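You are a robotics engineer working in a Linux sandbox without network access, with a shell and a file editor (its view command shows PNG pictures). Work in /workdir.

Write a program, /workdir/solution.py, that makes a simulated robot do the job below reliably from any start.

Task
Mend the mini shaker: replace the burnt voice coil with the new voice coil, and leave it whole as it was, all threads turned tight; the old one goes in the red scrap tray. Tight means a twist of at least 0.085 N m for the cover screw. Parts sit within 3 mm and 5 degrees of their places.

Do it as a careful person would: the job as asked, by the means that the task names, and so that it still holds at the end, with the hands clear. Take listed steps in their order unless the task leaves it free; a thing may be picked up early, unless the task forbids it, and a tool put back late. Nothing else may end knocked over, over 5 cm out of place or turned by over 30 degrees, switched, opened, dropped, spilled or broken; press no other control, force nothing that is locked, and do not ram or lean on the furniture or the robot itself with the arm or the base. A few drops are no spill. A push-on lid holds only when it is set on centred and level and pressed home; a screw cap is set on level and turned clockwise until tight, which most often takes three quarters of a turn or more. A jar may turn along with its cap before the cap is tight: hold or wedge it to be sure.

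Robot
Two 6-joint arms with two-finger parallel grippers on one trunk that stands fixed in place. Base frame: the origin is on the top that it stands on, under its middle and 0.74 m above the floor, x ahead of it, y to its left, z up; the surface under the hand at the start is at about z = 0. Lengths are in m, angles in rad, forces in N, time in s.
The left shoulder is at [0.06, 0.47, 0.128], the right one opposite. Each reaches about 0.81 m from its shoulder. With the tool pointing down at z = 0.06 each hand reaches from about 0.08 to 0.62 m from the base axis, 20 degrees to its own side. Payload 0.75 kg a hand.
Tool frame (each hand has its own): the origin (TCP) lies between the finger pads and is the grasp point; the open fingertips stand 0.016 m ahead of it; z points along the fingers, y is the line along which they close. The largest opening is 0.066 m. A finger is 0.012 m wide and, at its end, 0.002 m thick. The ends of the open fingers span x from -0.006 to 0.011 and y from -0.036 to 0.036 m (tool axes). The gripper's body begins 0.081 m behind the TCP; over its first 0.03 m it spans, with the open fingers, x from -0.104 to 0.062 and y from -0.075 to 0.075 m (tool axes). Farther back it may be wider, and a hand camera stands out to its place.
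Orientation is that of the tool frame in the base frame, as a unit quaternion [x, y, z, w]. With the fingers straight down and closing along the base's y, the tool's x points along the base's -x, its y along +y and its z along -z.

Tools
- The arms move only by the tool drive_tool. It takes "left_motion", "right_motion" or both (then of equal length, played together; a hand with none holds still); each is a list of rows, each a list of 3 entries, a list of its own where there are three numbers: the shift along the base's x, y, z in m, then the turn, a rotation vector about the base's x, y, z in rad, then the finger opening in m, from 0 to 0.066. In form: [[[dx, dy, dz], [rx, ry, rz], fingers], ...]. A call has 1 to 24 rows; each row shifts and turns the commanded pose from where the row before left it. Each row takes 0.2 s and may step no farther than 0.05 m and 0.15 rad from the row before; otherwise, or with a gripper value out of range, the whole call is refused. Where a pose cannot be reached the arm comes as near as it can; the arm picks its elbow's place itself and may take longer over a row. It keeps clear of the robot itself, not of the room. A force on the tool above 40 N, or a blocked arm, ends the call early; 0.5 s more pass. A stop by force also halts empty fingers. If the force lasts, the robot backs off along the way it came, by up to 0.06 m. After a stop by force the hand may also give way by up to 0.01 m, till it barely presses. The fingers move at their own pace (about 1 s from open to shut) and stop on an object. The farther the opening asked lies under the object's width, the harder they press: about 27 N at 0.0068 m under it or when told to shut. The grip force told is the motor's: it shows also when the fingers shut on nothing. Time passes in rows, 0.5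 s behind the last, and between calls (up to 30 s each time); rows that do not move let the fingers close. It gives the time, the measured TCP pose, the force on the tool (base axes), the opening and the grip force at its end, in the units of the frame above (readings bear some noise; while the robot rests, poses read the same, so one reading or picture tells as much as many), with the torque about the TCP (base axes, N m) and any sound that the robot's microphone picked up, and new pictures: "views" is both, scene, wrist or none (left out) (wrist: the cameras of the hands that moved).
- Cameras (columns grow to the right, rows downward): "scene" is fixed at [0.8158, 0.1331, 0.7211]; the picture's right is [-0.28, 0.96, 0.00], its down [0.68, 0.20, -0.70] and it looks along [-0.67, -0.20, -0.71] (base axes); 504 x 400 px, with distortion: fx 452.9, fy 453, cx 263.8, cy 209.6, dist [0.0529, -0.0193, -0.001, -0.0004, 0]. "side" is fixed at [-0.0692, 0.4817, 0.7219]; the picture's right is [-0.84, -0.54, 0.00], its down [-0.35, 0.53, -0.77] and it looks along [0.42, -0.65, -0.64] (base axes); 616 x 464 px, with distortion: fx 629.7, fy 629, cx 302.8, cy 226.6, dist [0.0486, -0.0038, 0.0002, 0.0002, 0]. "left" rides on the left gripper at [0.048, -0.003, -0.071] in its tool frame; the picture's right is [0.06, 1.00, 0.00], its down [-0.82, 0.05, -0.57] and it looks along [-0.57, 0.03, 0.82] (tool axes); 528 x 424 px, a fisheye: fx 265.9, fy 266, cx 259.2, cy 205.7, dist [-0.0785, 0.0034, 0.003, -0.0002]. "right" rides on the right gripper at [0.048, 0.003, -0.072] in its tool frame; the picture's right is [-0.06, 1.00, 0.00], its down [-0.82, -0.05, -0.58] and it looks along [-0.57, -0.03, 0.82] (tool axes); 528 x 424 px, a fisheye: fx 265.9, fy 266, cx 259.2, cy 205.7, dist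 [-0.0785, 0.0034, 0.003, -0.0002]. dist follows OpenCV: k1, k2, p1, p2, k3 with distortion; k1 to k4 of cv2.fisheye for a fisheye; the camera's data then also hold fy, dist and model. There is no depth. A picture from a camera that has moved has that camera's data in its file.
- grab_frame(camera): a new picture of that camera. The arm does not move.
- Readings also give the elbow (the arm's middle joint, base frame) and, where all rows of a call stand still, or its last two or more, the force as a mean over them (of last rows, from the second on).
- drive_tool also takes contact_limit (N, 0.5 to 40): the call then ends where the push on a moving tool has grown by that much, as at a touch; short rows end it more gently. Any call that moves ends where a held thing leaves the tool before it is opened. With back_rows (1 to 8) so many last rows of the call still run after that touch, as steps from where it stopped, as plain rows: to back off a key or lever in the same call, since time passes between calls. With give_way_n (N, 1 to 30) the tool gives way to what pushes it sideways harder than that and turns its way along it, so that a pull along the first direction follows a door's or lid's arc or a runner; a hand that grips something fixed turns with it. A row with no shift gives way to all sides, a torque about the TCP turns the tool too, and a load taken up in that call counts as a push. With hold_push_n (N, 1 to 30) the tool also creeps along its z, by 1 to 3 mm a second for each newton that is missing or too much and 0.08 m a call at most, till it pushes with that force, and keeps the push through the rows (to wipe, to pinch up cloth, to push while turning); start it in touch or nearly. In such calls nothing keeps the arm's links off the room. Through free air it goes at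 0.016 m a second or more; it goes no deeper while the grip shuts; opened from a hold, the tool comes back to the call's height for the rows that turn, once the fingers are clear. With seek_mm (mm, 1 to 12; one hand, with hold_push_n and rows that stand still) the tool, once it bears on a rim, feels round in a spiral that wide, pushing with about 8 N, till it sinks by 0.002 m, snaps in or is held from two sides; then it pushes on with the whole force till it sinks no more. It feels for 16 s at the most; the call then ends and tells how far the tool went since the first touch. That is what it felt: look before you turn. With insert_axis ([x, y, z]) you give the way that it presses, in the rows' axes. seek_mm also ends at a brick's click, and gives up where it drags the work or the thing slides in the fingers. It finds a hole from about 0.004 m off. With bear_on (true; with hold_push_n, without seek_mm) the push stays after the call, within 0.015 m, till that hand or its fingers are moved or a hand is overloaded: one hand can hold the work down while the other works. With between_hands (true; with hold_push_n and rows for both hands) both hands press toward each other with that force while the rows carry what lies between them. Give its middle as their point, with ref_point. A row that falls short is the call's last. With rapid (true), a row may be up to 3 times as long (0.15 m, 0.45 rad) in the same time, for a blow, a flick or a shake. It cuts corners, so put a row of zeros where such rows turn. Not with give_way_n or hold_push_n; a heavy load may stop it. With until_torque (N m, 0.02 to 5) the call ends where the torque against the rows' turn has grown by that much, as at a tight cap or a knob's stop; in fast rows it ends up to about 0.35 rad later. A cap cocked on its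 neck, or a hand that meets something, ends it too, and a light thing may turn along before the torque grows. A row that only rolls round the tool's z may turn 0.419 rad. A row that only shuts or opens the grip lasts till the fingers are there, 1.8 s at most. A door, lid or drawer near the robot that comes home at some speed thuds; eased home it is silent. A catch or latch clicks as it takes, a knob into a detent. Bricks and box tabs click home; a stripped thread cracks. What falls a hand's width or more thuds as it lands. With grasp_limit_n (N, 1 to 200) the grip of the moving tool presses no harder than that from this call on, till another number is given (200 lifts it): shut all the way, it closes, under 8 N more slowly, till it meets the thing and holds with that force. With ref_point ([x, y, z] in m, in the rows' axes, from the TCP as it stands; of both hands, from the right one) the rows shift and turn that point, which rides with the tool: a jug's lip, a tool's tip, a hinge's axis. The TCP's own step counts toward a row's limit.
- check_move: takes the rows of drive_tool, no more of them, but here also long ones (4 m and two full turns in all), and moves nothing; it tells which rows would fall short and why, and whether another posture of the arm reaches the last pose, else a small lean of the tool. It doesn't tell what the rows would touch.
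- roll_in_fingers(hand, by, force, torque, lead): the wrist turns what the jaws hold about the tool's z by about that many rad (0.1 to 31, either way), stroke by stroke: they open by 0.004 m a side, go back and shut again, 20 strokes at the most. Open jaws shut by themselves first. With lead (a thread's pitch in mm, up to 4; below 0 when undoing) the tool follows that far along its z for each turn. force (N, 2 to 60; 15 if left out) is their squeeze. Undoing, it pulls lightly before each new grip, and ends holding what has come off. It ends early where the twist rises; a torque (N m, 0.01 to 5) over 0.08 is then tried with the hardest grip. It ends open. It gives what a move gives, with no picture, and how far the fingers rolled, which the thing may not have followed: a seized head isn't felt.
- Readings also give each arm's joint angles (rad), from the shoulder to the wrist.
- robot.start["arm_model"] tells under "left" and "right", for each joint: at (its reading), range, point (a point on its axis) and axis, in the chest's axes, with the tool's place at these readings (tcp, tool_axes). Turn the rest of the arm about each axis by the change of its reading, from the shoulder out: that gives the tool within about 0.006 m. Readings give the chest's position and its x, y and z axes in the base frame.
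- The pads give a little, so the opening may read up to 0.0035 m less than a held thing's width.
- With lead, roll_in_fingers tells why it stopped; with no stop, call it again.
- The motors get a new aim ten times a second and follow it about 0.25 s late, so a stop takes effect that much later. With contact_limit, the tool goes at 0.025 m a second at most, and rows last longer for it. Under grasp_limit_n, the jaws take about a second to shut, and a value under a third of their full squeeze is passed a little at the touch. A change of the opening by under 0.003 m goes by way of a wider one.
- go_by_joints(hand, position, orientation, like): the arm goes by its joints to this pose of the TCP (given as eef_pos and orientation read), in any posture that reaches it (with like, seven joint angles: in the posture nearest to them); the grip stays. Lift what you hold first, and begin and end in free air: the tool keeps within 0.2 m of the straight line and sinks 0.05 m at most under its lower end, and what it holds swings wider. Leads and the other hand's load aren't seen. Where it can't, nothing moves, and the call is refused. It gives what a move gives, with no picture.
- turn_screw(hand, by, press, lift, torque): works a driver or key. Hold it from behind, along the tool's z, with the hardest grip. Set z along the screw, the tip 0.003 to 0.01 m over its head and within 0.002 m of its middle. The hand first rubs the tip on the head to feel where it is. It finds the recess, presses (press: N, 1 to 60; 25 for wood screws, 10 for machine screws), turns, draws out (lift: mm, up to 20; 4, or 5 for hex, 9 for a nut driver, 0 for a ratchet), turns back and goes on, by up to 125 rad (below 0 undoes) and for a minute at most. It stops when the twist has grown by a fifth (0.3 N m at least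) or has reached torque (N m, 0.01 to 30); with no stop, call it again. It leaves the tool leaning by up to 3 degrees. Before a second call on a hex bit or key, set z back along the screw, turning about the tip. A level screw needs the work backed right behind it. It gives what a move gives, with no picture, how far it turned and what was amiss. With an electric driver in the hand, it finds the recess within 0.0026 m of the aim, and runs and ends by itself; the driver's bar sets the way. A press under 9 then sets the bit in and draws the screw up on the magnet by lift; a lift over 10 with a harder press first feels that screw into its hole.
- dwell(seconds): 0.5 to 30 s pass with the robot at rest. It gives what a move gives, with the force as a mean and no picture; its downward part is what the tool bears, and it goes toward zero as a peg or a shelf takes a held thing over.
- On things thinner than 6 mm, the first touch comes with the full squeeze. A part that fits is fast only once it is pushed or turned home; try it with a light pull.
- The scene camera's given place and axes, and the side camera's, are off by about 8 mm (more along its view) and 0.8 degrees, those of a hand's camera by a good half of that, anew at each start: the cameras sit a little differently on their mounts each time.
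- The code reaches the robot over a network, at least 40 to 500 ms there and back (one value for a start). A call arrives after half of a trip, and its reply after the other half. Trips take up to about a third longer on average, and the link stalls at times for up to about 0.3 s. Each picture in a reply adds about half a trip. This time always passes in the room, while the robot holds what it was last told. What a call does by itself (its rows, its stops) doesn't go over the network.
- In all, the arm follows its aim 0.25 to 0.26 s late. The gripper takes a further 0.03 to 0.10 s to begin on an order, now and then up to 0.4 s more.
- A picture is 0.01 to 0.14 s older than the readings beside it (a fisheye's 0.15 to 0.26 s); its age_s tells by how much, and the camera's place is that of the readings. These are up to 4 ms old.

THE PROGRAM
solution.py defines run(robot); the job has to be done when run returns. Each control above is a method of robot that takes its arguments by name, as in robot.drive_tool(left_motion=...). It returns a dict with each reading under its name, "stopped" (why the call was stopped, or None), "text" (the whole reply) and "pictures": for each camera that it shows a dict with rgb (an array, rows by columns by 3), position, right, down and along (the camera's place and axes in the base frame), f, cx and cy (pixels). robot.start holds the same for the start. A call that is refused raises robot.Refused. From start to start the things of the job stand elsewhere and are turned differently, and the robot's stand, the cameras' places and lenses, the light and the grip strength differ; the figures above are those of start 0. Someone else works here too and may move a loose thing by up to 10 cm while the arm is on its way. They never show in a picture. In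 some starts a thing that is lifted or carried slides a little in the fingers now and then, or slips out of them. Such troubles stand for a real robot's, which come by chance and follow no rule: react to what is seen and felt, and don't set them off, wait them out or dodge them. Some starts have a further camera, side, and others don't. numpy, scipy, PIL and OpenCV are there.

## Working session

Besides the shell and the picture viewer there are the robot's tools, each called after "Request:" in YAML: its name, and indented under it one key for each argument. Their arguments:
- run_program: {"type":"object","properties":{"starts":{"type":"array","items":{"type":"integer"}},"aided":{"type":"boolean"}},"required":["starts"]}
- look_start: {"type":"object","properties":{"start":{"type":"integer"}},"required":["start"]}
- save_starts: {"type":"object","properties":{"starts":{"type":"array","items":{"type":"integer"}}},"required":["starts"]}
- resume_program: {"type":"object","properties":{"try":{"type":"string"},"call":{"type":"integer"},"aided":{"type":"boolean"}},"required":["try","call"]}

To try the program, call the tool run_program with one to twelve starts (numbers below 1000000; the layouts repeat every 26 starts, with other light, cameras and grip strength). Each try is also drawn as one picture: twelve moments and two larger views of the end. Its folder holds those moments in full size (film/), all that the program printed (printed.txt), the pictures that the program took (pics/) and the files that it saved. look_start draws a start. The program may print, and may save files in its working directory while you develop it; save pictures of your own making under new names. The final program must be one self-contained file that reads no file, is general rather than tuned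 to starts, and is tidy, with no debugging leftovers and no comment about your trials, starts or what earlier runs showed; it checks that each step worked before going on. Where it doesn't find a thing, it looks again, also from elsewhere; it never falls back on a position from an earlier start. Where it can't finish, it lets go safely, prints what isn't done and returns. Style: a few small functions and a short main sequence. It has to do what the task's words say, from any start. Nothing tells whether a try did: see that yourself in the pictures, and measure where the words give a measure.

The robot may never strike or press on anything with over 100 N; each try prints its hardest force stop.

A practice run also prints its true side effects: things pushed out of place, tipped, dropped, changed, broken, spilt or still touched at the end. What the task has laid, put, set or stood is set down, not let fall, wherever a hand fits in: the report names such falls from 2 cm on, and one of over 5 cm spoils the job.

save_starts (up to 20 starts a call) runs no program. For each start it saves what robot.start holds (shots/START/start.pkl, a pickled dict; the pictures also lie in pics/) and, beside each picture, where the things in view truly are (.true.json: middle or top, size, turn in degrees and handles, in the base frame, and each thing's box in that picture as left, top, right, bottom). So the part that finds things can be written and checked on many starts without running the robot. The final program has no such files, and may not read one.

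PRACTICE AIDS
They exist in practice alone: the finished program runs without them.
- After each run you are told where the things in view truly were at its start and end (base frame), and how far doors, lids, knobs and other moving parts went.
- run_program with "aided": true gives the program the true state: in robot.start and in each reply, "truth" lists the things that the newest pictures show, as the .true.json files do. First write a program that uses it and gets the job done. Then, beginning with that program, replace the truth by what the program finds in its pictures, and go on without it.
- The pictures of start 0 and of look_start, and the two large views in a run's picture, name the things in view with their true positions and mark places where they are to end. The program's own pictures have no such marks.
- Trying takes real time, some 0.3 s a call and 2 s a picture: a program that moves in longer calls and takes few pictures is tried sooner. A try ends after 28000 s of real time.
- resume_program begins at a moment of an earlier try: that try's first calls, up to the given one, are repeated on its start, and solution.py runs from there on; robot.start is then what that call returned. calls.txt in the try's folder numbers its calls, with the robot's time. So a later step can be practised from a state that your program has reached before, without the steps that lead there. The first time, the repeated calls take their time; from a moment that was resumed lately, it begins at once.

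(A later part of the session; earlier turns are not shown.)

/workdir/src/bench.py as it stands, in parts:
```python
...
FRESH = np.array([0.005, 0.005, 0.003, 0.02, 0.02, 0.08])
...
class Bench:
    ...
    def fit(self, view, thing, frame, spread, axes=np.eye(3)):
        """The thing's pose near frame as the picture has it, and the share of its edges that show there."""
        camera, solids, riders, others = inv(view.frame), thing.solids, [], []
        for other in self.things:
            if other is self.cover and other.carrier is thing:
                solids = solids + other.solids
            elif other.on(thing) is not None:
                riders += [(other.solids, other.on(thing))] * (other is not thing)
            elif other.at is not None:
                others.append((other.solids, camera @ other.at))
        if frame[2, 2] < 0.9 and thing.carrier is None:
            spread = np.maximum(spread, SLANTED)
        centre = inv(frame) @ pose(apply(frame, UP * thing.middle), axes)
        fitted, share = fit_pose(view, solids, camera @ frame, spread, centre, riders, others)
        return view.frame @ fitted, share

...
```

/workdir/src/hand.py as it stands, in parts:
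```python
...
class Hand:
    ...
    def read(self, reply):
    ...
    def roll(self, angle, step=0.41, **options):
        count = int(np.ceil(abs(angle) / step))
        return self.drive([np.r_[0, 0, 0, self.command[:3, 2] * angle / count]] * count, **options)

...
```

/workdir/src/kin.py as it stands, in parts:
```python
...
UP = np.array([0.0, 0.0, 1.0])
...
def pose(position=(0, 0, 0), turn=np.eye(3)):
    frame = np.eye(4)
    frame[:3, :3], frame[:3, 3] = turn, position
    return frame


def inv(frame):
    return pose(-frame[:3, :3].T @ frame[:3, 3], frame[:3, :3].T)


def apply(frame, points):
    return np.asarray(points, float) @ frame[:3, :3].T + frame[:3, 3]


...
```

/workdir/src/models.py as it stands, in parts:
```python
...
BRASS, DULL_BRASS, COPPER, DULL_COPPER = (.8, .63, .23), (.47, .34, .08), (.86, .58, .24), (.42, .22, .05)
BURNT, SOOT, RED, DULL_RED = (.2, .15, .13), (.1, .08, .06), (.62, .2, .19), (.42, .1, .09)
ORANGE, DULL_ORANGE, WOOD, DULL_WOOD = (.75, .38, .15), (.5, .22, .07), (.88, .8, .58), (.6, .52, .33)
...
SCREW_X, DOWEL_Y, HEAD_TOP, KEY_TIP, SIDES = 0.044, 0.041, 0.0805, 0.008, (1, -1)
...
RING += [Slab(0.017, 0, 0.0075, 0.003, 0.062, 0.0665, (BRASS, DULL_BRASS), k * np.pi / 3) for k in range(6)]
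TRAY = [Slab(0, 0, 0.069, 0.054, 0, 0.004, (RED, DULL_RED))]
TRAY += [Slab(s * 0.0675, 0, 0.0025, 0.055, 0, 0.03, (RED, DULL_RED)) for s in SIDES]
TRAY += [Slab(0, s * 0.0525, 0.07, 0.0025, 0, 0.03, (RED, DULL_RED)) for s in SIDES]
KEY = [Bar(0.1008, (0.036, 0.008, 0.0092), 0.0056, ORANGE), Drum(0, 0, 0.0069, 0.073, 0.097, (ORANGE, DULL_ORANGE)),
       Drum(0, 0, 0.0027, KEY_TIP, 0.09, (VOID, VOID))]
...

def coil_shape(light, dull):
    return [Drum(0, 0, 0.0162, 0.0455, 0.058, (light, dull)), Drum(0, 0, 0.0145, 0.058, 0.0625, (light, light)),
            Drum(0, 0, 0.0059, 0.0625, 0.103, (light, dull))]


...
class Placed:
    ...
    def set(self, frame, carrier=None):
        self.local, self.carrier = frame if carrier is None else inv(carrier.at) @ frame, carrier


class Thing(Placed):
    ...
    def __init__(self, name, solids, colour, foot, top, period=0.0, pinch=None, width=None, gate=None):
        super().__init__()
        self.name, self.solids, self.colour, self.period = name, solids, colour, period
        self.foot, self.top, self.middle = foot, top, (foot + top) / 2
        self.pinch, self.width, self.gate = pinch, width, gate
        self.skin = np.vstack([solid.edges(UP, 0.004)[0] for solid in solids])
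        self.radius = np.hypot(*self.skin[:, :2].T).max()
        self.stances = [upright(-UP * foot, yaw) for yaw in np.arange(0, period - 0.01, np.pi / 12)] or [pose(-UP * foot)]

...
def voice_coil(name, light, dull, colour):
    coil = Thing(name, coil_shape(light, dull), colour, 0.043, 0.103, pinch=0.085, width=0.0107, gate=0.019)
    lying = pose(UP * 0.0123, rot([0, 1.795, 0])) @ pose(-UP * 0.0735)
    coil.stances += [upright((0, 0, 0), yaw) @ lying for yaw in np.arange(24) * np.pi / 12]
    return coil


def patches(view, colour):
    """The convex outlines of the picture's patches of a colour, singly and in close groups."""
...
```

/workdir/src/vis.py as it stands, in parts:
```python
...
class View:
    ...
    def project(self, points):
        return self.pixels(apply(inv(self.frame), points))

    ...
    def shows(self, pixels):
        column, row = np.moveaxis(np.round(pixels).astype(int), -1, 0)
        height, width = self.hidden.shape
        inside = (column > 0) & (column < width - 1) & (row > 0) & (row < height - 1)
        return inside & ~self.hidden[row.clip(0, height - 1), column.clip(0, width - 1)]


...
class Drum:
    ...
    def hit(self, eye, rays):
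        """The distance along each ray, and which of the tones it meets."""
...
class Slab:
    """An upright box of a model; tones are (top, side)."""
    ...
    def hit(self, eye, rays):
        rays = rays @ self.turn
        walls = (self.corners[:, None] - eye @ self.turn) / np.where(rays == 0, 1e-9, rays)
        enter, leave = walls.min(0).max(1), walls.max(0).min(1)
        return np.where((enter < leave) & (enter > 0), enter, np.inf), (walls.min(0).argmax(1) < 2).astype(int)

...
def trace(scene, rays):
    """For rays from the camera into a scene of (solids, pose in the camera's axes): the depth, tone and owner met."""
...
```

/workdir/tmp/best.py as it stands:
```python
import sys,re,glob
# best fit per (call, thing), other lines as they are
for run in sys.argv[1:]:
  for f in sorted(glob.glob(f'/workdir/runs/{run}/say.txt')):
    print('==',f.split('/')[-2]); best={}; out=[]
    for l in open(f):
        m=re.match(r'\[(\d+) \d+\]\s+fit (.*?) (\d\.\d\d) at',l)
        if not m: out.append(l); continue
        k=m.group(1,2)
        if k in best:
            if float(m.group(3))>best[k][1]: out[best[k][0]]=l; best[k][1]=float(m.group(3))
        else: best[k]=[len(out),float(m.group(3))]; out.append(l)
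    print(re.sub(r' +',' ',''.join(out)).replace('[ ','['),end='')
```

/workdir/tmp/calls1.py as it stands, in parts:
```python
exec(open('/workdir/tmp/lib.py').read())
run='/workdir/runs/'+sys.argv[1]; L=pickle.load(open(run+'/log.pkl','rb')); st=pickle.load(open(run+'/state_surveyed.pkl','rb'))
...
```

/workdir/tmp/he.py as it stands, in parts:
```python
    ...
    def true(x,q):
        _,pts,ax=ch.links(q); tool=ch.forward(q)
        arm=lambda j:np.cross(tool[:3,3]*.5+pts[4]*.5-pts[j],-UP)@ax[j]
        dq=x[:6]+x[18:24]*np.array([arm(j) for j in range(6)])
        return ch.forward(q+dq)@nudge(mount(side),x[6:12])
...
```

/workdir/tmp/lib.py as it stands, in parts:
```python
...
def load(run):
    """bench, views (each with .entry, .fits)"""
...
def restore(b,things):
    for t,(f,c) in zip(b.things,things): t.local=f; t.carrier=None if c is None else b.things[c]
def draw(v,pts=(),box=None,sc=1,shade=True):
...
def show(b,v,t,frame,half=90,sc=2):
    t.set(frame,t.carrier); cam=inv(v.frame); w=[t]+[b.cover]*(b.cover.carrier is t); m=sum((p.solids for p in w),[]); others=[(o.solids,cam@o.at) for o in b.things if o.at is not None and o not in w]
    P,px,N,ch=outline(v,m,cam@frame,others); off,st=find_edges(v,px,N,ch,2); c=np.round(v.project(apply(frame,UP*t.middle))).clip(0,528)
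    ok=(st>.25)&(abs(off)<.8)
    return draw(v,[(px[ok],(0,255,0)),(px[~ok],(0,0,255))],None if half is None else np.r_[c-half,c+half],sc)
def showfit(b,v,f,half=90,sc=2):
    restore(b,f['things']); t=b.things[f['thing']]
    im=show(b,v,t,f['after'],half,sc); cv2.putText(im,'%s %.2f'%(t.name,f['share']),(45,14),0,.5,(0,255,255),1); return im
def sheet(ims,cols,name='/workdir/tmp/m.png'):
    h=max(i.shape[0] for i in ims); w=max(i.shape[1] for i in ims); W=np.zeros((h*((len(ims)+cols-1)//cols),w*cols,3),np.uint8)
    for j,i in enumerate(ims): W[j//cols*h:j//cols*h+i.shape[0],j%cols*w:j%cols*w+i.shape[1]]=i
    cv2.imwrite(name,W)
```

```bash
cd /workdir && cat > tmp/band.py <<'E'
import pickle,glob,numpy as np,sys
np.set_printoptions(precision=1,suppress=True,linewidth=200)
for f in sorted(glob.glob('/workdir/runs/028*/log.pkl')):
    L=[e for e in pickle.load(open(f,'rb')) if 'who' in e]
    for s in('right','left'):
        E=[e for e in L if e['side']==s]; q=np.array([e['q'] for e in E])*1e3; lead=np.array([e['slack']+e['sag'] for e in E])*1e3
        # sag is logged before it is learnt, so slack+sag is the raw lead
        c=q+lead; dc=np.diff(c,axis=0); dq=np.diff(q,axis=0); l=lead[1:]; small=(np.abs(dq).max(1)<40)
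        for j in (0,1,2,3,4):
            out=[]
            for lo,hi in ((-40,-6),(-6,-2.5),(-2.5,-.8),(-.8,.8),(.8,2.5),(2.5,6),(6,40)):
                m=small&(dq[:,j]>lo)&(dq[:,j]<=hi)&(q[1:,2]>900)
                out.append('%5.1f±%3.1f(%2d)'%(l[m,j].mean(),l[m,j].std(),m.sum()) if m.sum()>1 else ' '*13)
            print(f[18:27],s[0],j,*out)
E
python3 tmp/band.py; python3 - <<'E'
import pickle,numpy as np
np.set_printoptions(precision=1,suppress=True,linewidth=200)
L=[e for e in pickle.load(open('/workdir/runs/028_start21/log.pkl','rb')) if 'who' in e]
q0=[e for e in L if e['n']==56][0]['q']; p0=[e for e in L if e['n']==56][0]['at'][:3,3]
for e in L:
    if 56<=e['n']<=72: print(e['n'],e['who'][0],'q',(e['q']-q0)*1e3,'c',(e['q']+e['slack']+e['sag']-q0)*1e3,(e['at'][:3,3]-p0)*1e3)
E
```

```text
start11/l r 0                -2.6±0.5( 2)  -1.1±1.4( 5)  -0.2±1.3(78)   1.9±1.1( 9)   0.6±0.8( 3)              
start11/l r 1 -29.5±1.2( 3) -31.7±1.7( 4) -21.7±6.6( 9) -18.3±4.7(67) -10.9±6.4( 3)  -5.4±1.5( 7)  -5.5±2.7( 5)
start11/l r 2 -16.9±4.0(12) -16.1±5.0( 7) -10.4±1.5(11) -10.2±3.3(49) -10.9±3.7( 7)  -6.9±3.7( 2)  -9.0±3.5(10)
start11/l r 3   1.9±1.2( 5)   0.8±1.1(16)   0.0±1.4(18)   0.2±1.8(17)   0.3±2.0(27)   0.3±1.4(10)   1.6±2.6( 5)
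start11/l r 4   2.6±3.2(16)   1.0±3.0(14)   1.2±2.5( 7)   1.4±4.3(20)   1.2±4.0(10)   2.2±2.4(14)   1.8±3.5(17)
start11/l l 0                -0.4±1.0( 4)  -1.8±0.9( 3)   0.4±1.3(87)   2.3±0.4( 5)                            
start11/l l 1 -33.2±4.5( 6) -39.0±2.4( 3) -26.6±6.3(11) -21.5±6.5(59)  -8.2±1.8( 6)  -8.9±3.7(12)  -9.7±1.6( 3)
start11/l l 2  -6.4±2.4(11)  -9.2±3.3(11)  -4.2±2.1( 5)  -3.7±3.2(39)  -4.0±3.2(12)  -5.4±5.0( 8)  -2.3±2.8(14)
start11/l l 3   0.9±1.7( 3)  -0.0±1.7(13)  -0.7±1.4(10)  -0.1±1.8(43)  -0.0±1.4(18)  -0.0±1.7(10)  -1.5±0.9( 3)
start11/l l 4  -1.2±2.5(17)  -1.7±3.0(17)  -2.0±2.1( 9)  -2.1±4.0(22)   1.3±3.9( 6)  -2.1±2.1( 9)  -2.8±2.8(20)
start21/l r 0                              -1.3±1.1( 8)  -0.2±1.1(64)   0.9±1.6( 8)   0.2±0.1( 2)              
start21/l r 1 -30.5±2.5( 4) -31.6±5.1( 3) -26.6±6.3( 9) -19.0±6.3(50)  -7.4±0.9( 5)  -6.0±1.3( 6)  -9.3±2.3( 6)
start21/l r 2 -11.6±3.2(12)  -9.8±2.6( 8)  -8.1±3.6(10)  -7.1±3.2(27)  -7.7±3.3(11)  -7.1±2.8( 7)  -6.7±5.3( 8)
start21/l r 3   0.3±0.9( 3)   0.4±2.2( 9)   1.0±1.3(12)  -0.1±1.5(32)   0.3±1.5(14)  -0.9±1.6(10)   1.3±1.9( 3)
start21/l r 4  -0.0±3.6(12)   0.7±2.3( 9)  -1.1±3.2(11)   0.8±3.5(18)   1.1±1.3(10)   0.3±2.9(15)  -1.5±1.5( 8)
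start21/l l 0                -1.6±0.5( 6)  -1.8±1.4( 7)  -0.7±1.4(70)   0.7±1.2( 6)   0.6±1.4( 5)              
start21/l l 1 -29.8±4.2( 6) -34.8±1.9( 2) -24.9±7.3( 9) -19.6±7.1(59) -11.4±7.0( 4)  -9.1±1.9(11)  -9.4±1.8( 3)
start21/l l 2 -12.6±3.9(11) -10.1±3.3( 8) -11.2±4.1(10)  -9.1±2.9(42)  -5.4±1.6( 5)  -5.1±4.5( 9)  -4.7±2.9( 9)
start21/l l 3                 0.3±1.1(16)   0.7±1.3(12)   0.3±1.8(37)   0.3±1.1(16)   0.3±0.9(10)   1.1±0.9( 3)
start21/l l 4   1.4±3.1(14)   1.1±2.5( 8)   0.8±2.2( 9)   2.0±2.8(21)   1.2±3.8(14)   0.5±2.2(17)   1.7±3.3(11)
56 trim q [0. 0. 0. 0. 0. 0.] c [ -0.6 -22.3  -8.4  -0.5   0.5  -0.1] [0. 0. 0.]
57 trim q [-0.1 -0.2 -0.2 -0.  -0.   5. ] c [ -1.1 -22.   -7.1   0.8  -5.5   3.5] [ 0.1 -0.   0.2]
58 trim q [ -0.1  -0.3   1.9  -0.  -13.9   5. ] c [ -1.2 -22.2  -7.3   2.4 -11.2   2. ] [ 1.3  2.  -0.4]
59 move q [ -1.    9.  -19.4   5.4  18.1   8. ] c [ -1.5   4.  -34.    4.8  19.7   0.1] [-0.1  1.   1.3]
60 trim q [ -1.    9.  -15.    5.4  14.   -2. ] c [ -2.  -11.9 -27.    4.7  18.   -3. ] [-0.1  0.8 -0. ]
61 trim q [ -1.    8.4 -13.7   0.4  10.7   6. ] c [ -2.1 -12.  -22.5   3.2  15.1   1.4] [ 0.9  0.6 -0.1]
62 trim q [ -1.1   8.5 -13.5   5.4  10.9   3. ] c [ -2.1 -12.5 -21.2   6.7  13.9  -2.2] [ 0.   1.  -0.2]
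63 move q [ -8.6  13.6 -19.2   5.2  14.   -6. ] c [ -9.1   7.4 -33.2   3.7  16.9  -7.8] [ 3.6 -0.4 -1.1]
64 trim q [ -8.3  14.  -20.1   7.3  17.9  -9. ] c [ -8.4  -7.9 -26.4   8.3  17.6  -9. ] [ 2.8 -0.6 -1. ]
65 move q [ -6.5  21.3 -40.1   7.2  24.8  -0. ] c [ -3.2  11.6 -48.6   3.4  24.1  -0.5] [3.7 2.4 1.4]
66 trim q [ -6.5  21.  -38.    7.2  30.1  -2. ] c [ -5.1  -2.  -44.6   6.9  30.1  -3.5] [2.9 1.2 0.9]
67 move q [  -2.5  119.4 -204.5    7.6   92.9    6. ] c [   1.9  113.1 -218.6    2.    95.     0.7] [13.6 21.6  0.3]
68 trim q [  -1.8  119.4 -205.8    2.1   92.5    3. ] c [   0.    99.5 -214.6   -0.2   91.4   -4.3] [14.4 21.5  0.7]
69 trim q [  -1.8  119.4 -205.9    2.1   90.5   -2. ] c [   0.7   99.5 -216.     1.4   89.5   -5.6] [14.6 21.9  0.7]
70 roll q [  -1.4  118.7 -205.6    0.3   88.6 2593. ] c [   0.7   99.  -215.1    1.8   87.7 2594.4] [14.9 21.8  0.9]
71 roll q [  -1.4  118.6 -211.3    2.2   93.     3. ] c [   0.7   99.5 -216.     1.4   89.5   -5.6] [14.7 22.4  2.7]
72 roll q [  -1.1  118.6 -205.9    0.4   87.4 2591. ] c [   0.7   99.  -215.1    1.8   87.7 2594.4] [14.9 22.2  1.1]
```

```bash
cd /workdir && cat > tmp/a.py <<'E'
exec(open('/workdir/tmp/lib.py').read())
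b,V=load('026_start3'); ims=[]
for v in V:
    pts=[(np.vstack([np.linspace(a,c,30) for a,c in zip(p[:,0],np.roll(p[:,0],1,0))]),(0,0,255)) for p in patches(v,dark)]
    ims.append(draw(v,pts,sc=.75))
sheet(ims,4)
E
python3 tmp/a.py
```

```text
(no output)
```

View /workdir/tmp/m.png

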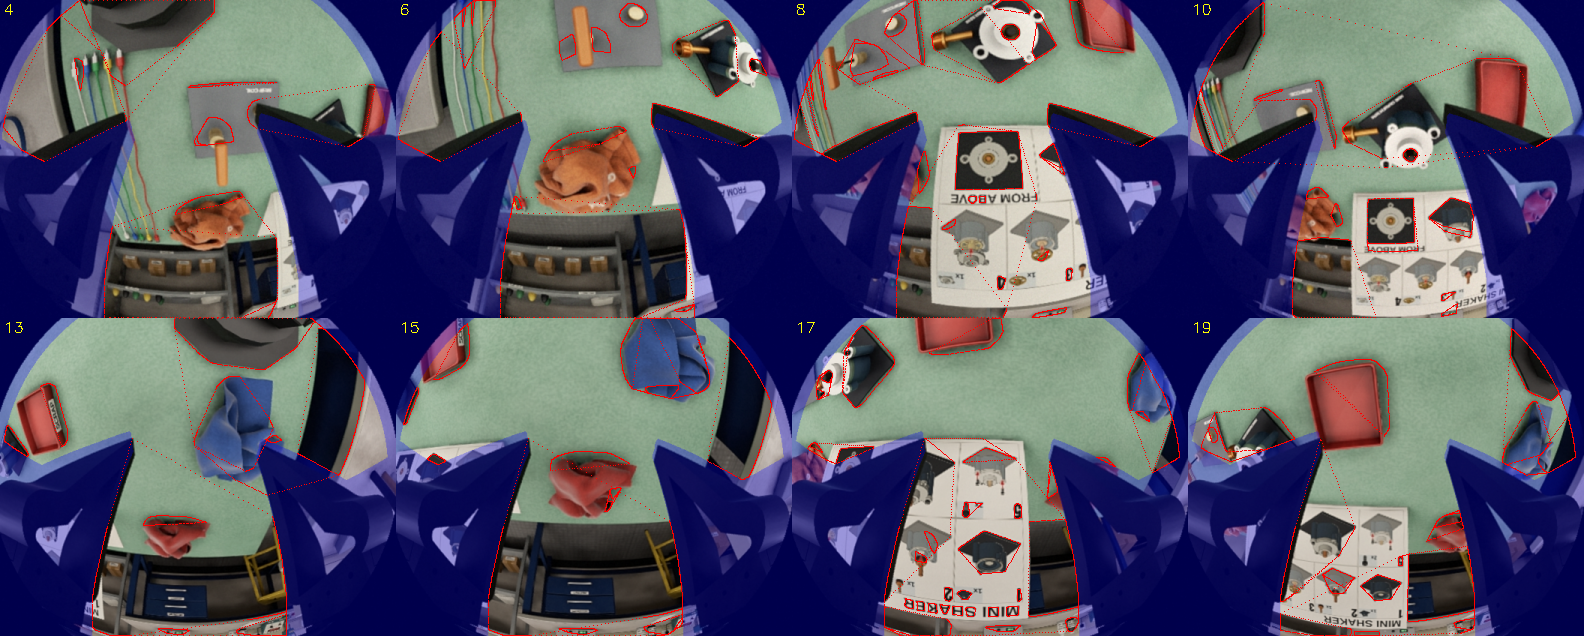

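```bash
cd /workdir && python3 tmp/best.py 026_start2 026_start11 | grep -v "shaker\|screw" | cut -c1-150; cat > tmp/tones.py <<'E'
exec(open('/workdir/tmp/lib.py').read())
# tones.py <thing index> <min share> runs...
I=int(sys.argv[1]); acc={}
for run in sum((sorted(glob.glob('/workdir/runs/'+p)) for p in sys.argv[3:]),[]):
    b,V=load(run)
    for v in V:
        F=[f for f in v.fits if f['thing']==I and f['share']>float(sys.argv[2])]
        if not F: continue
        f=max(F,key=lambda f:f['share']); restore(b,f['things']); t=b.things[I]; t.set(f['after'],t.carrier); cam=inv(v.frame)
        px=v.project(apply(t.at,t.skin)); lo=px.min(0).clip(0,527).astype(int); hi=px.max(0).clip(0,[527,423]).astype(int)
        G=np.moveaxis(np.mgrid[lo[0]:hi[0]+1,lo[1]:hi[1]+1],0,-1)
        if min(G.shape[:2])<5: continue
        rays=v.rays(G.reshape(-1,2)); others=[(o.solids,cam@o.at) for o in b.things if o.at is not None and o is not t]
        depth=trace(others,rays)[0]; lab=np.full(len(rays),-1); fr=cam@t.at
        for k,s in enumerate(t.solids):
            r,face=s.hit(inv(fr)[:3,3],rays@fr[:3,:3]); n=r<depth; depth[n]=r[n]; lab[n]=k*3+face[n]
        lab=lab.reshape(G.shape[:2]); ok=v.shows(G)&(ndimage.minimum_filter(lab,3)==ndimage.maximum_filter(lab,3))
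        for k in np.unique(lab[ok]):
            m=ok&(lab==k)
            if k>=0 and m.sum()>8: acc.setdefault(k,[]).append(np.median(v.rgb[G[m][:,1],G[m][:,0]],0))
for k in sorted(acc): a=np.array(acc[k]); print(k//3,k%3,b.things[I].solids[k//3].tones[k%3],np.median(a,0),'±',a.std(0),len(a))
E
python3 tmp/tones.py 5 .4 '025*' 026_start2 026_start11
```

```text
== 026_start2
[32 76] fit new coil 0.68 at [220.6 -286.1 17.8] yaw 172 tilt 101.5 moved [-3.1 -0.1 5.4 1.9 1.2 -8.4]
[34 80] fit hex key 1.00 at [383.2 -380.2 53.5] yaw 3 tilt 0.4 moved [1.4 -0.2 -1.5 0.2 0.4 3.4]
[34 80] fit new coil 0.30 at [251.7 -581.5 15.8] yaw -16 tilt 110.0 moved [2. -2.8 3.4 1.6 6.9 -1.2]
[36 85] fit new coil 0.56 at [222.9 -286.3 11.2] yaw 174 tilt 101.6 moved [-7.7 1.4 -1.3 1.4 1.1 -6. ]
[38 89] fit new coil 0.63 at [223.3 -284.7 12.4] yaw 174 tilt 104.1 moved [-1.5 -0. -0.1 1.5 -1.3 -6.4]
[43 99] fit scrap tray 0.92 at [351.2 256.7 16.9] yaw 94 tilt 0.4 moved [0.8 -0.5 1.9 -0.2 -0.3 19.1]
[47 108] fit new coil 0.65 at [226.8 -278.2 11.5] yaw 172 tilt 108.4 moved [-0.7 3.2 -0.9 1.8 -5.7 -7.8]
[47 108] KEPT surveyed 47
[202 415] KEPT undone 202
[206 426] fit hex key 1.00 at [383.4 -379.4 54.1] yaw 3 tilt 0.4 moved [0.2 0.9 0.6 0.1 -0.1 -0. ]
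[206 426] FOUND hex key [383.37 -379.39 54.11] [3.45 0.39]
[208 429] fit new coil 0.69 at [220.6 -286.5 18.3] yaw 171 tilt 101.9 moved [-2.8 -0.4 5.9 2. 0.8 -8.7]
[210 434] fit new coil 0.35 at [234.6 -580.1 8.7] yaw -146 tilt 107.7 moved [-1.9 4.7 -3.7 5.4 -1.8 -11.4]
[212 438] fit new coil 0.60 at [222.4 -286.6 10.6] yaw 174 tilt 101.9 moved [-7.5 1.2 -1.8 1.4 0.9 -6.4]
[214 442] fit new coil 0.64 at [223.4 -284.9 12.5] yaw 173 tilt 104.1 moved [-1.4 -0.5 0. 1.5 -1.4 -6.8]
[223 461] fit new coil 0.62 at [227.1 -277.3 11.2] yaw 172 tilt 108.8 moved [-1.8 3. -1.2 1.8 -6.1 -7.9]
[223 461] the new coil can't be found
[226 468] fit scrap tray 0.47 at [350.6 257.8 15.7] yaw 94 tilt 0.1 moved [-0.6 1.2 -1.3 0.1 0.4 0.1]
[229 474] fit scrap tray 0.54 at [350.2 257.2 16.5] yaw 94 tilt 1.0 moved [-1. 0.5 -0.5 -0.7 -0.2 0.2]
[232 482] fit scrap tray 0.47 at [351.5 258.1 15.8] yaw 94 tilt 0.3 moved [0.4 1.4 -1.1 0. 0.1 -0. ]
[236 490] fit scrap tray 0.46 at [350.5 258. 15.9] yaw 94 tilt 0.0 moved [-0.6 1.3 -1. 0.1 0.3 0. ]
[241 500] fit scrap tray 0.92 at [351.2 256.4 17.2] yaw 94 tilt 0.2 moved [0.2 0.1 2.2 -0. -0.2 4. ]
[244 505] fit scrap tray 0.48 at [350.1 258. 17.4] yaw 96 tilt 0.3 moved [-1.9 0.5 2.4 -0.2 -0.3 -24.3]
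[248 512] fit scrap tray 0.54 at [350.1 257.3 16.3] yaw 94 tilt 0.9 moved [-1.1 0.9 -0.8 -0.8 -0.3 0.3]
[251 520] fit scrap tray 0.47 at [351.3 258.1 15.7] yaw 94 tilt 0.1 moved [0.1 1.7 -1.4 -0.1 0. 0.1]
[255 528] fit scrap tray 0.46 at [350.7 257.6 15.8] yaw 94 tilt 0.1 moved [-0.5 1.2 -1.3 -0. 0.3 0.1]
[258 534] fit scrap tray 0.82 at [348.2 257. 16.1] yaw 94 tilt 0.3 moved [0.6 0.1 1.1 0.3 0.1 -25.8]
[261 540] fit scrap tray 0.52 at [350.6 257.9 15.6] yaw 94 tilt 0.2 moved [2.4 0.9 -0.5 -0.2 0.1 -0.1]
[265 547] fit scrap tray 0.53 at [349.8 257.2 15.9] yaw 94 tilt 0.2 moved [1.7 0.2 -0.3 -0.1 0. -0. ]
[268 555] fit scrap tray 0.45 at [351.4 258.1 15.7] yaw 94 tilt 0.1 moved [3.2 1.1 -0.4 -0.3 -0.1 -0.1]
[272 562] fit scrap tray 0.52 at [350.6 258. 15.8] yaw 94 tilt 0.2 moved [2.4 1. -0.4 -0.3 0.2 -0.1]
[284 588] the scrap tray can't be found
[284 588] END cpu 36
== 026_start11
[40 83] fit hex key 0.98 at [307.4 -262.2 55.2] yaw 142 tilt 0.1 moved [-0.6 1.2 0.2 -0.1 -0. 6.9]
[40 83] fit new coil 0.91 at [386.5 -195.2 33.4] yaw 0 tilt 0.9 moved [-0.7 -1.4 3.4 -0.9 0. -0. ]
[47 96] fit scrap tray 0.78 at [297. 379.5 15.4] yaw 83 tilt 1.5 moved [-1.6 -0.1 0.4 0.3 1.5 -6.7]
[53 106] KEPT surveyed 53
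[223 383] KEPT undone 223
[227 391] fit hex key 0.96 at [308.6 -260.5 53.8] yaw 142 tilt 0.4 moved [1.1 1.7 -1.5 0. -0.3 0.6]
[227 391] FOUND hex key [308.58 -260.5 53.75] [142.45 0.35]
[230 394] fit new coil 0.76 at [387.4 -194.1 37.2] yaw 0 tilt 0.8 moved [0.9 1.1 3.8 0.2 -0.4 0.1]
[230 394] FOUND new coil [387.37 -194.1 37.24] [0.11 0.83]
[234 402] fit scrap tray 0.55 at [299.4 379.7 14.2] yaw 83 tilt 0.2 moved [0.3 0.2 -0.8 0.1 0.1 -6.6]
[237 407] fit scrap tray 0.60 at [298.5 380.5 15.5] yaw 84 tilt 1.1 moved [-0.2 -0.4 0.5 0.6 0.9 8.6]
[239 413] fit scrap tray 0.48 at [299.5 379. 14.2] yaw 84 tilt 0.3 moved [-0.3 -0.3 -0.8 -0.1 0.3 -6.5]
[242 418] fit scrap tray 0.53 at [299. 379.3 16.2] yaw 84 tilt 1.6 moved [1.9 -0.1 0.8 0.4 -0.1 0.2]
[244 421] fit scrap tray 0.78 at [297. 380. 15.7] yaw 84 tilt 1.4 moved [-1.9 0. 0.7 0.4 1.3 -6.5]
[246 425] fit scrap tray 0.55 at [299.4 380.2 15.5] yaw 82 tilt 0.5 moved [-0.1 -1.2 0.5 -0. 0.5 22.4]
[249 430] fit scrap tray 0.58 at [298.6 380.3 15.7] yaw 84 tilt 1.8 moved [1.6 0.3 0. 0.1 0.4 0.2]
[251 436] fit scrap tray 0.48 at [299.7 378.9 14.3] yaw 84 tilt 0.3 moved [-0.3 -0.2 -0.7 -0.2 0.2 -6.5]
[254 441] fit scrap tray 0.55 at [299.2 379.4 16.1] yaw 84 tilt 1.5 moved [2.2 -0.6 0.4 0.4 -0. 0.1]
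[256 444] fit scrap tray 0.92 at [299.5 381.1 16.6] yaw 84 tilt 0.2 moved [-6. -3.1 1.6 0.1 0.1 -6.4]
[258 447] fit scrap tray 0.53 at [299.4 379.9 14.8] yaw 84 tilt 0.4 moved [-0.1 -1.2 -1.8 0.3 -0.1 -0. ]
[260 452] fit scrap tray 0.55 at [298.7 380.4 15.9] yaw 84 tilt 0.8 moved [0.8 1.1 0.9 -0.6 0.6 -21.2]
[262 458] fit scrap tray 0.48 at [299.5 378.9 14.5] yaw 84 tilt 0.4 moved [-0.3 -0.2 -0.5 -0.2 0.4 -6.5]
[265 463] fit scrap tray 0.54 at [299.2 379.6 14.9] yaw 84 tilt 0.7 moved [0.3 -0.8 -0.1 0.7 -0.2 8.5]
[267 468] fit scrap tray 0.90 at [301.9 382.9 17.9] yaw 84 tilt 2.6 moved [1.4 -1.8 2.9 2.6 0.4 -6.3]
[269 472] fit scrap tray 0.53 at [299.5 380. 14.5] yaw 84 tilt 0.4 moved [0.3 -0.7 -0.5 0.4 0.1 8.5]
[271 477] fit scrap tray 0.52 at [297.9 380.3 16.3] yaw 82 tilt 0.1 moved [-1.8 -0.9 1.3 -0. -0.1 22.3]
[273 482] fit scrap tray 0.48 at [299.4 379. 14.2] yaw 84 tilt 0.4 moved [-0.2 -0.2 -0.8 -0.2 0.3 -6.5]
[276 488] fit scrap tray 0.53 at [299.6 379.8 14.4] yaw 84 tilt 0.2 moved [0.2 0.2 -0.6 0.1 0.1 -6.4]
[278 494] fit scrap tray 0.73 at [303. 383.6 13.9] yaw 84 tilt 1.8 moved [14.3 -6.4 -1.1 1.6 -0.9 -5.8]
[287 510] the scrap tray can't be found
[287 510] END cpu 37
0 0 (0.62, 0.2, 0.19) [0.69 0.33 0.29] ± [0.02 0.03 0.03] 76
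1 0 (0.62, 0.2, 0.19) [0.7  0.34 0.3 ] ± [0.03 0.02 0.02] 70
1 1 (0.42, 0.1, 0.09) [0.38 0.07 0.05] ± [0.04 0.07 0.06] 75
2 0 (0.62, 0.2, 0.19) [0.66 0.32 0.28] ± [0.03 0.03 0.03] 74
2 1 (0.42, 0.1, 0.09) [0.36 0.07 0.04] ± [0.05 0.05 0.04] 75
3 0 (0.62, 0.2, 0.19) [0.68 0.31 0.27] ± [0.03 0.03 0.02] 73
3 1 (0.42, 0.1, 0.09) [0.35 0.06 0.04] ± [0.06 0.1  0.08] 44
4 0 (0.62, 0.2, 0.19) [0.67 0.32 0.27] ± [0.02 0.02 0.02] 72
4 1 (0.42, 0.1, 0.09) [0.39 0.07 0.05] ± [0.03 0.04 0.03] 72
```

```bash
cd /workdir && sed -i 's/(.62, .2, .19), (.42, .1, .09)/(.68, .32, .28), (.38, .07, .05)/' src/models.py && cat > tmp/a.py <<'E'
exec(open('/workdir/tmp/lib.py').read())
ims=[]
for run,ns in (('026_start2',((226,5,150),(32,4,50),(38,4,50))),('026_start11',((234,5,150),(230,4,50),(40,4,50)))):
    b,V=load(run)
    for n,i,half in ns:
        v=[v for v in V if v.n==n][0]; f=max((f for f in v.fits if f['thing']==i),key=lambda f:f['share']); restore(b,f['things'])
        f['after'],f['share']=b.fit(v,b.things[i],f['after'],FRESH); ims.append(showfit(b,v,f,half,225/half))
sheet(ims,3)
E
python3 tmp/a.py
```

```text
(no output)
```

View /workdir/tmp/m.png

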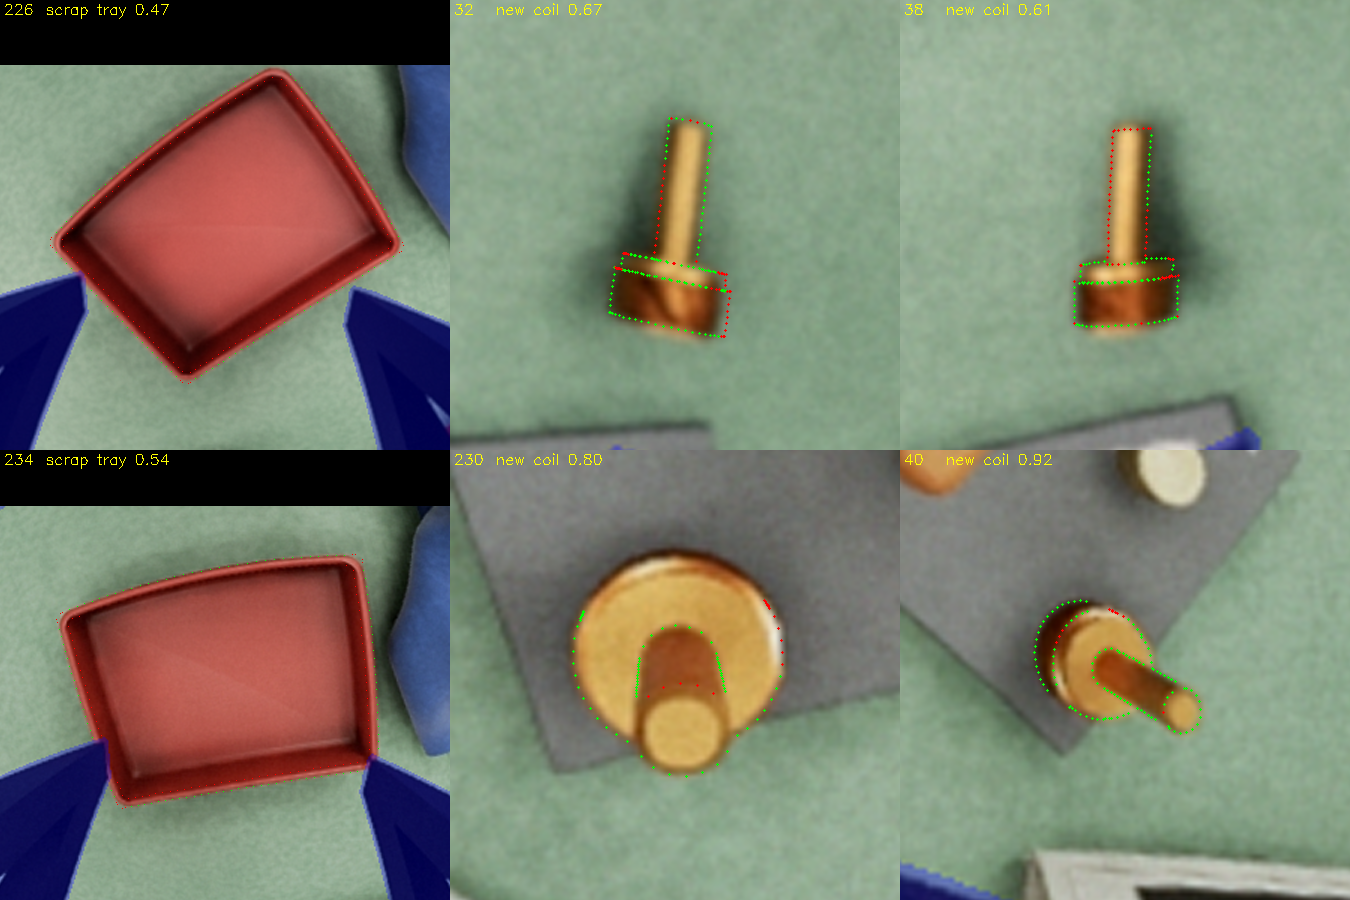

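```bash
cd /workdir && python3 - <<'E'
p='src/models.py'; s=open(p).read()
s=s.replace('''TRAY = [Slab(0, 0, 0.069, 0.054, 0, 0.004, (RED, DULL_RED))]
TRAY += [Slab(s * 0.0675, 0, 0.0025, 0.055, 0, 0.03, (RED, DULL_RED)) for s in SIDES]
TRAY += [Slab(0, s * 0.0525, 0.07, 0.0025, 0, 0.03, (RED, DULL_RED)) for s in SIDES]
''','''TRAY = [Slab(0, 0, 0.07, 0.055, 0, 0.03, (RED, DULL_RED))]
''')
s=s.replace('''def coil_shape(light, dull):''','''def coil_shape(light, dull, stem):''').replace("0.0625, 0.103, (light, dull))]","0.0625, 0.103, (light, stem))]")
s=s.replace("coil_shape(light, dull), colour","coil_shape(light, dull, dull), colour")
s=s.replace('''    lying = pose(UP * 0.0123''','''    coil.fallen = coil_shape(light, dull, light)
    lying = pose(UP * 0.0123''')
s=s.replace("self.name, self.solids, self.colour, self.period = name, solids, colour, period","self.name, self.solids, self.fallen, self.colour, self.period = name, solids, solids, colour, period")
open(p,'w').write(s)
p='src/bench.py'; s=open(p).read()
s=s.replace('''        camera, solids, riders, others = inv(view.frame), thing.solids, [], []
''','''        camera, solids, riders, others = inv(view.frame), thing.fallen if frame[2, 2] < 0.5 else thing.solids, [], []
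''')
open(p,'w').write(s)
E
sed -i 's/w=\[t\]+\[b.cover\]\*(b.cover.carrier is t); m=sum((p.solids for p in w),\[\])/w=[t]+[b.cover]*(b.cover.carrier is t); m=sum((p.fallen if frame[2,2]<.5 else p.solids for p in w),[])/' tmp/lib.py
python3 - <<'E'
import json,glob
for t in json.load(open(glob.glob('/workdir/shots/2/pics/*scene*.true.json')[0])):
    if 'tray' in t['name'] or 'board' in t['name']: print(t)
E
python3 tmp/a.py
```

```text
Traceback (most recent call last):
  File "<stdin>", line 3, in <module>
TypeError: string indices must be integers, not 'str'
```

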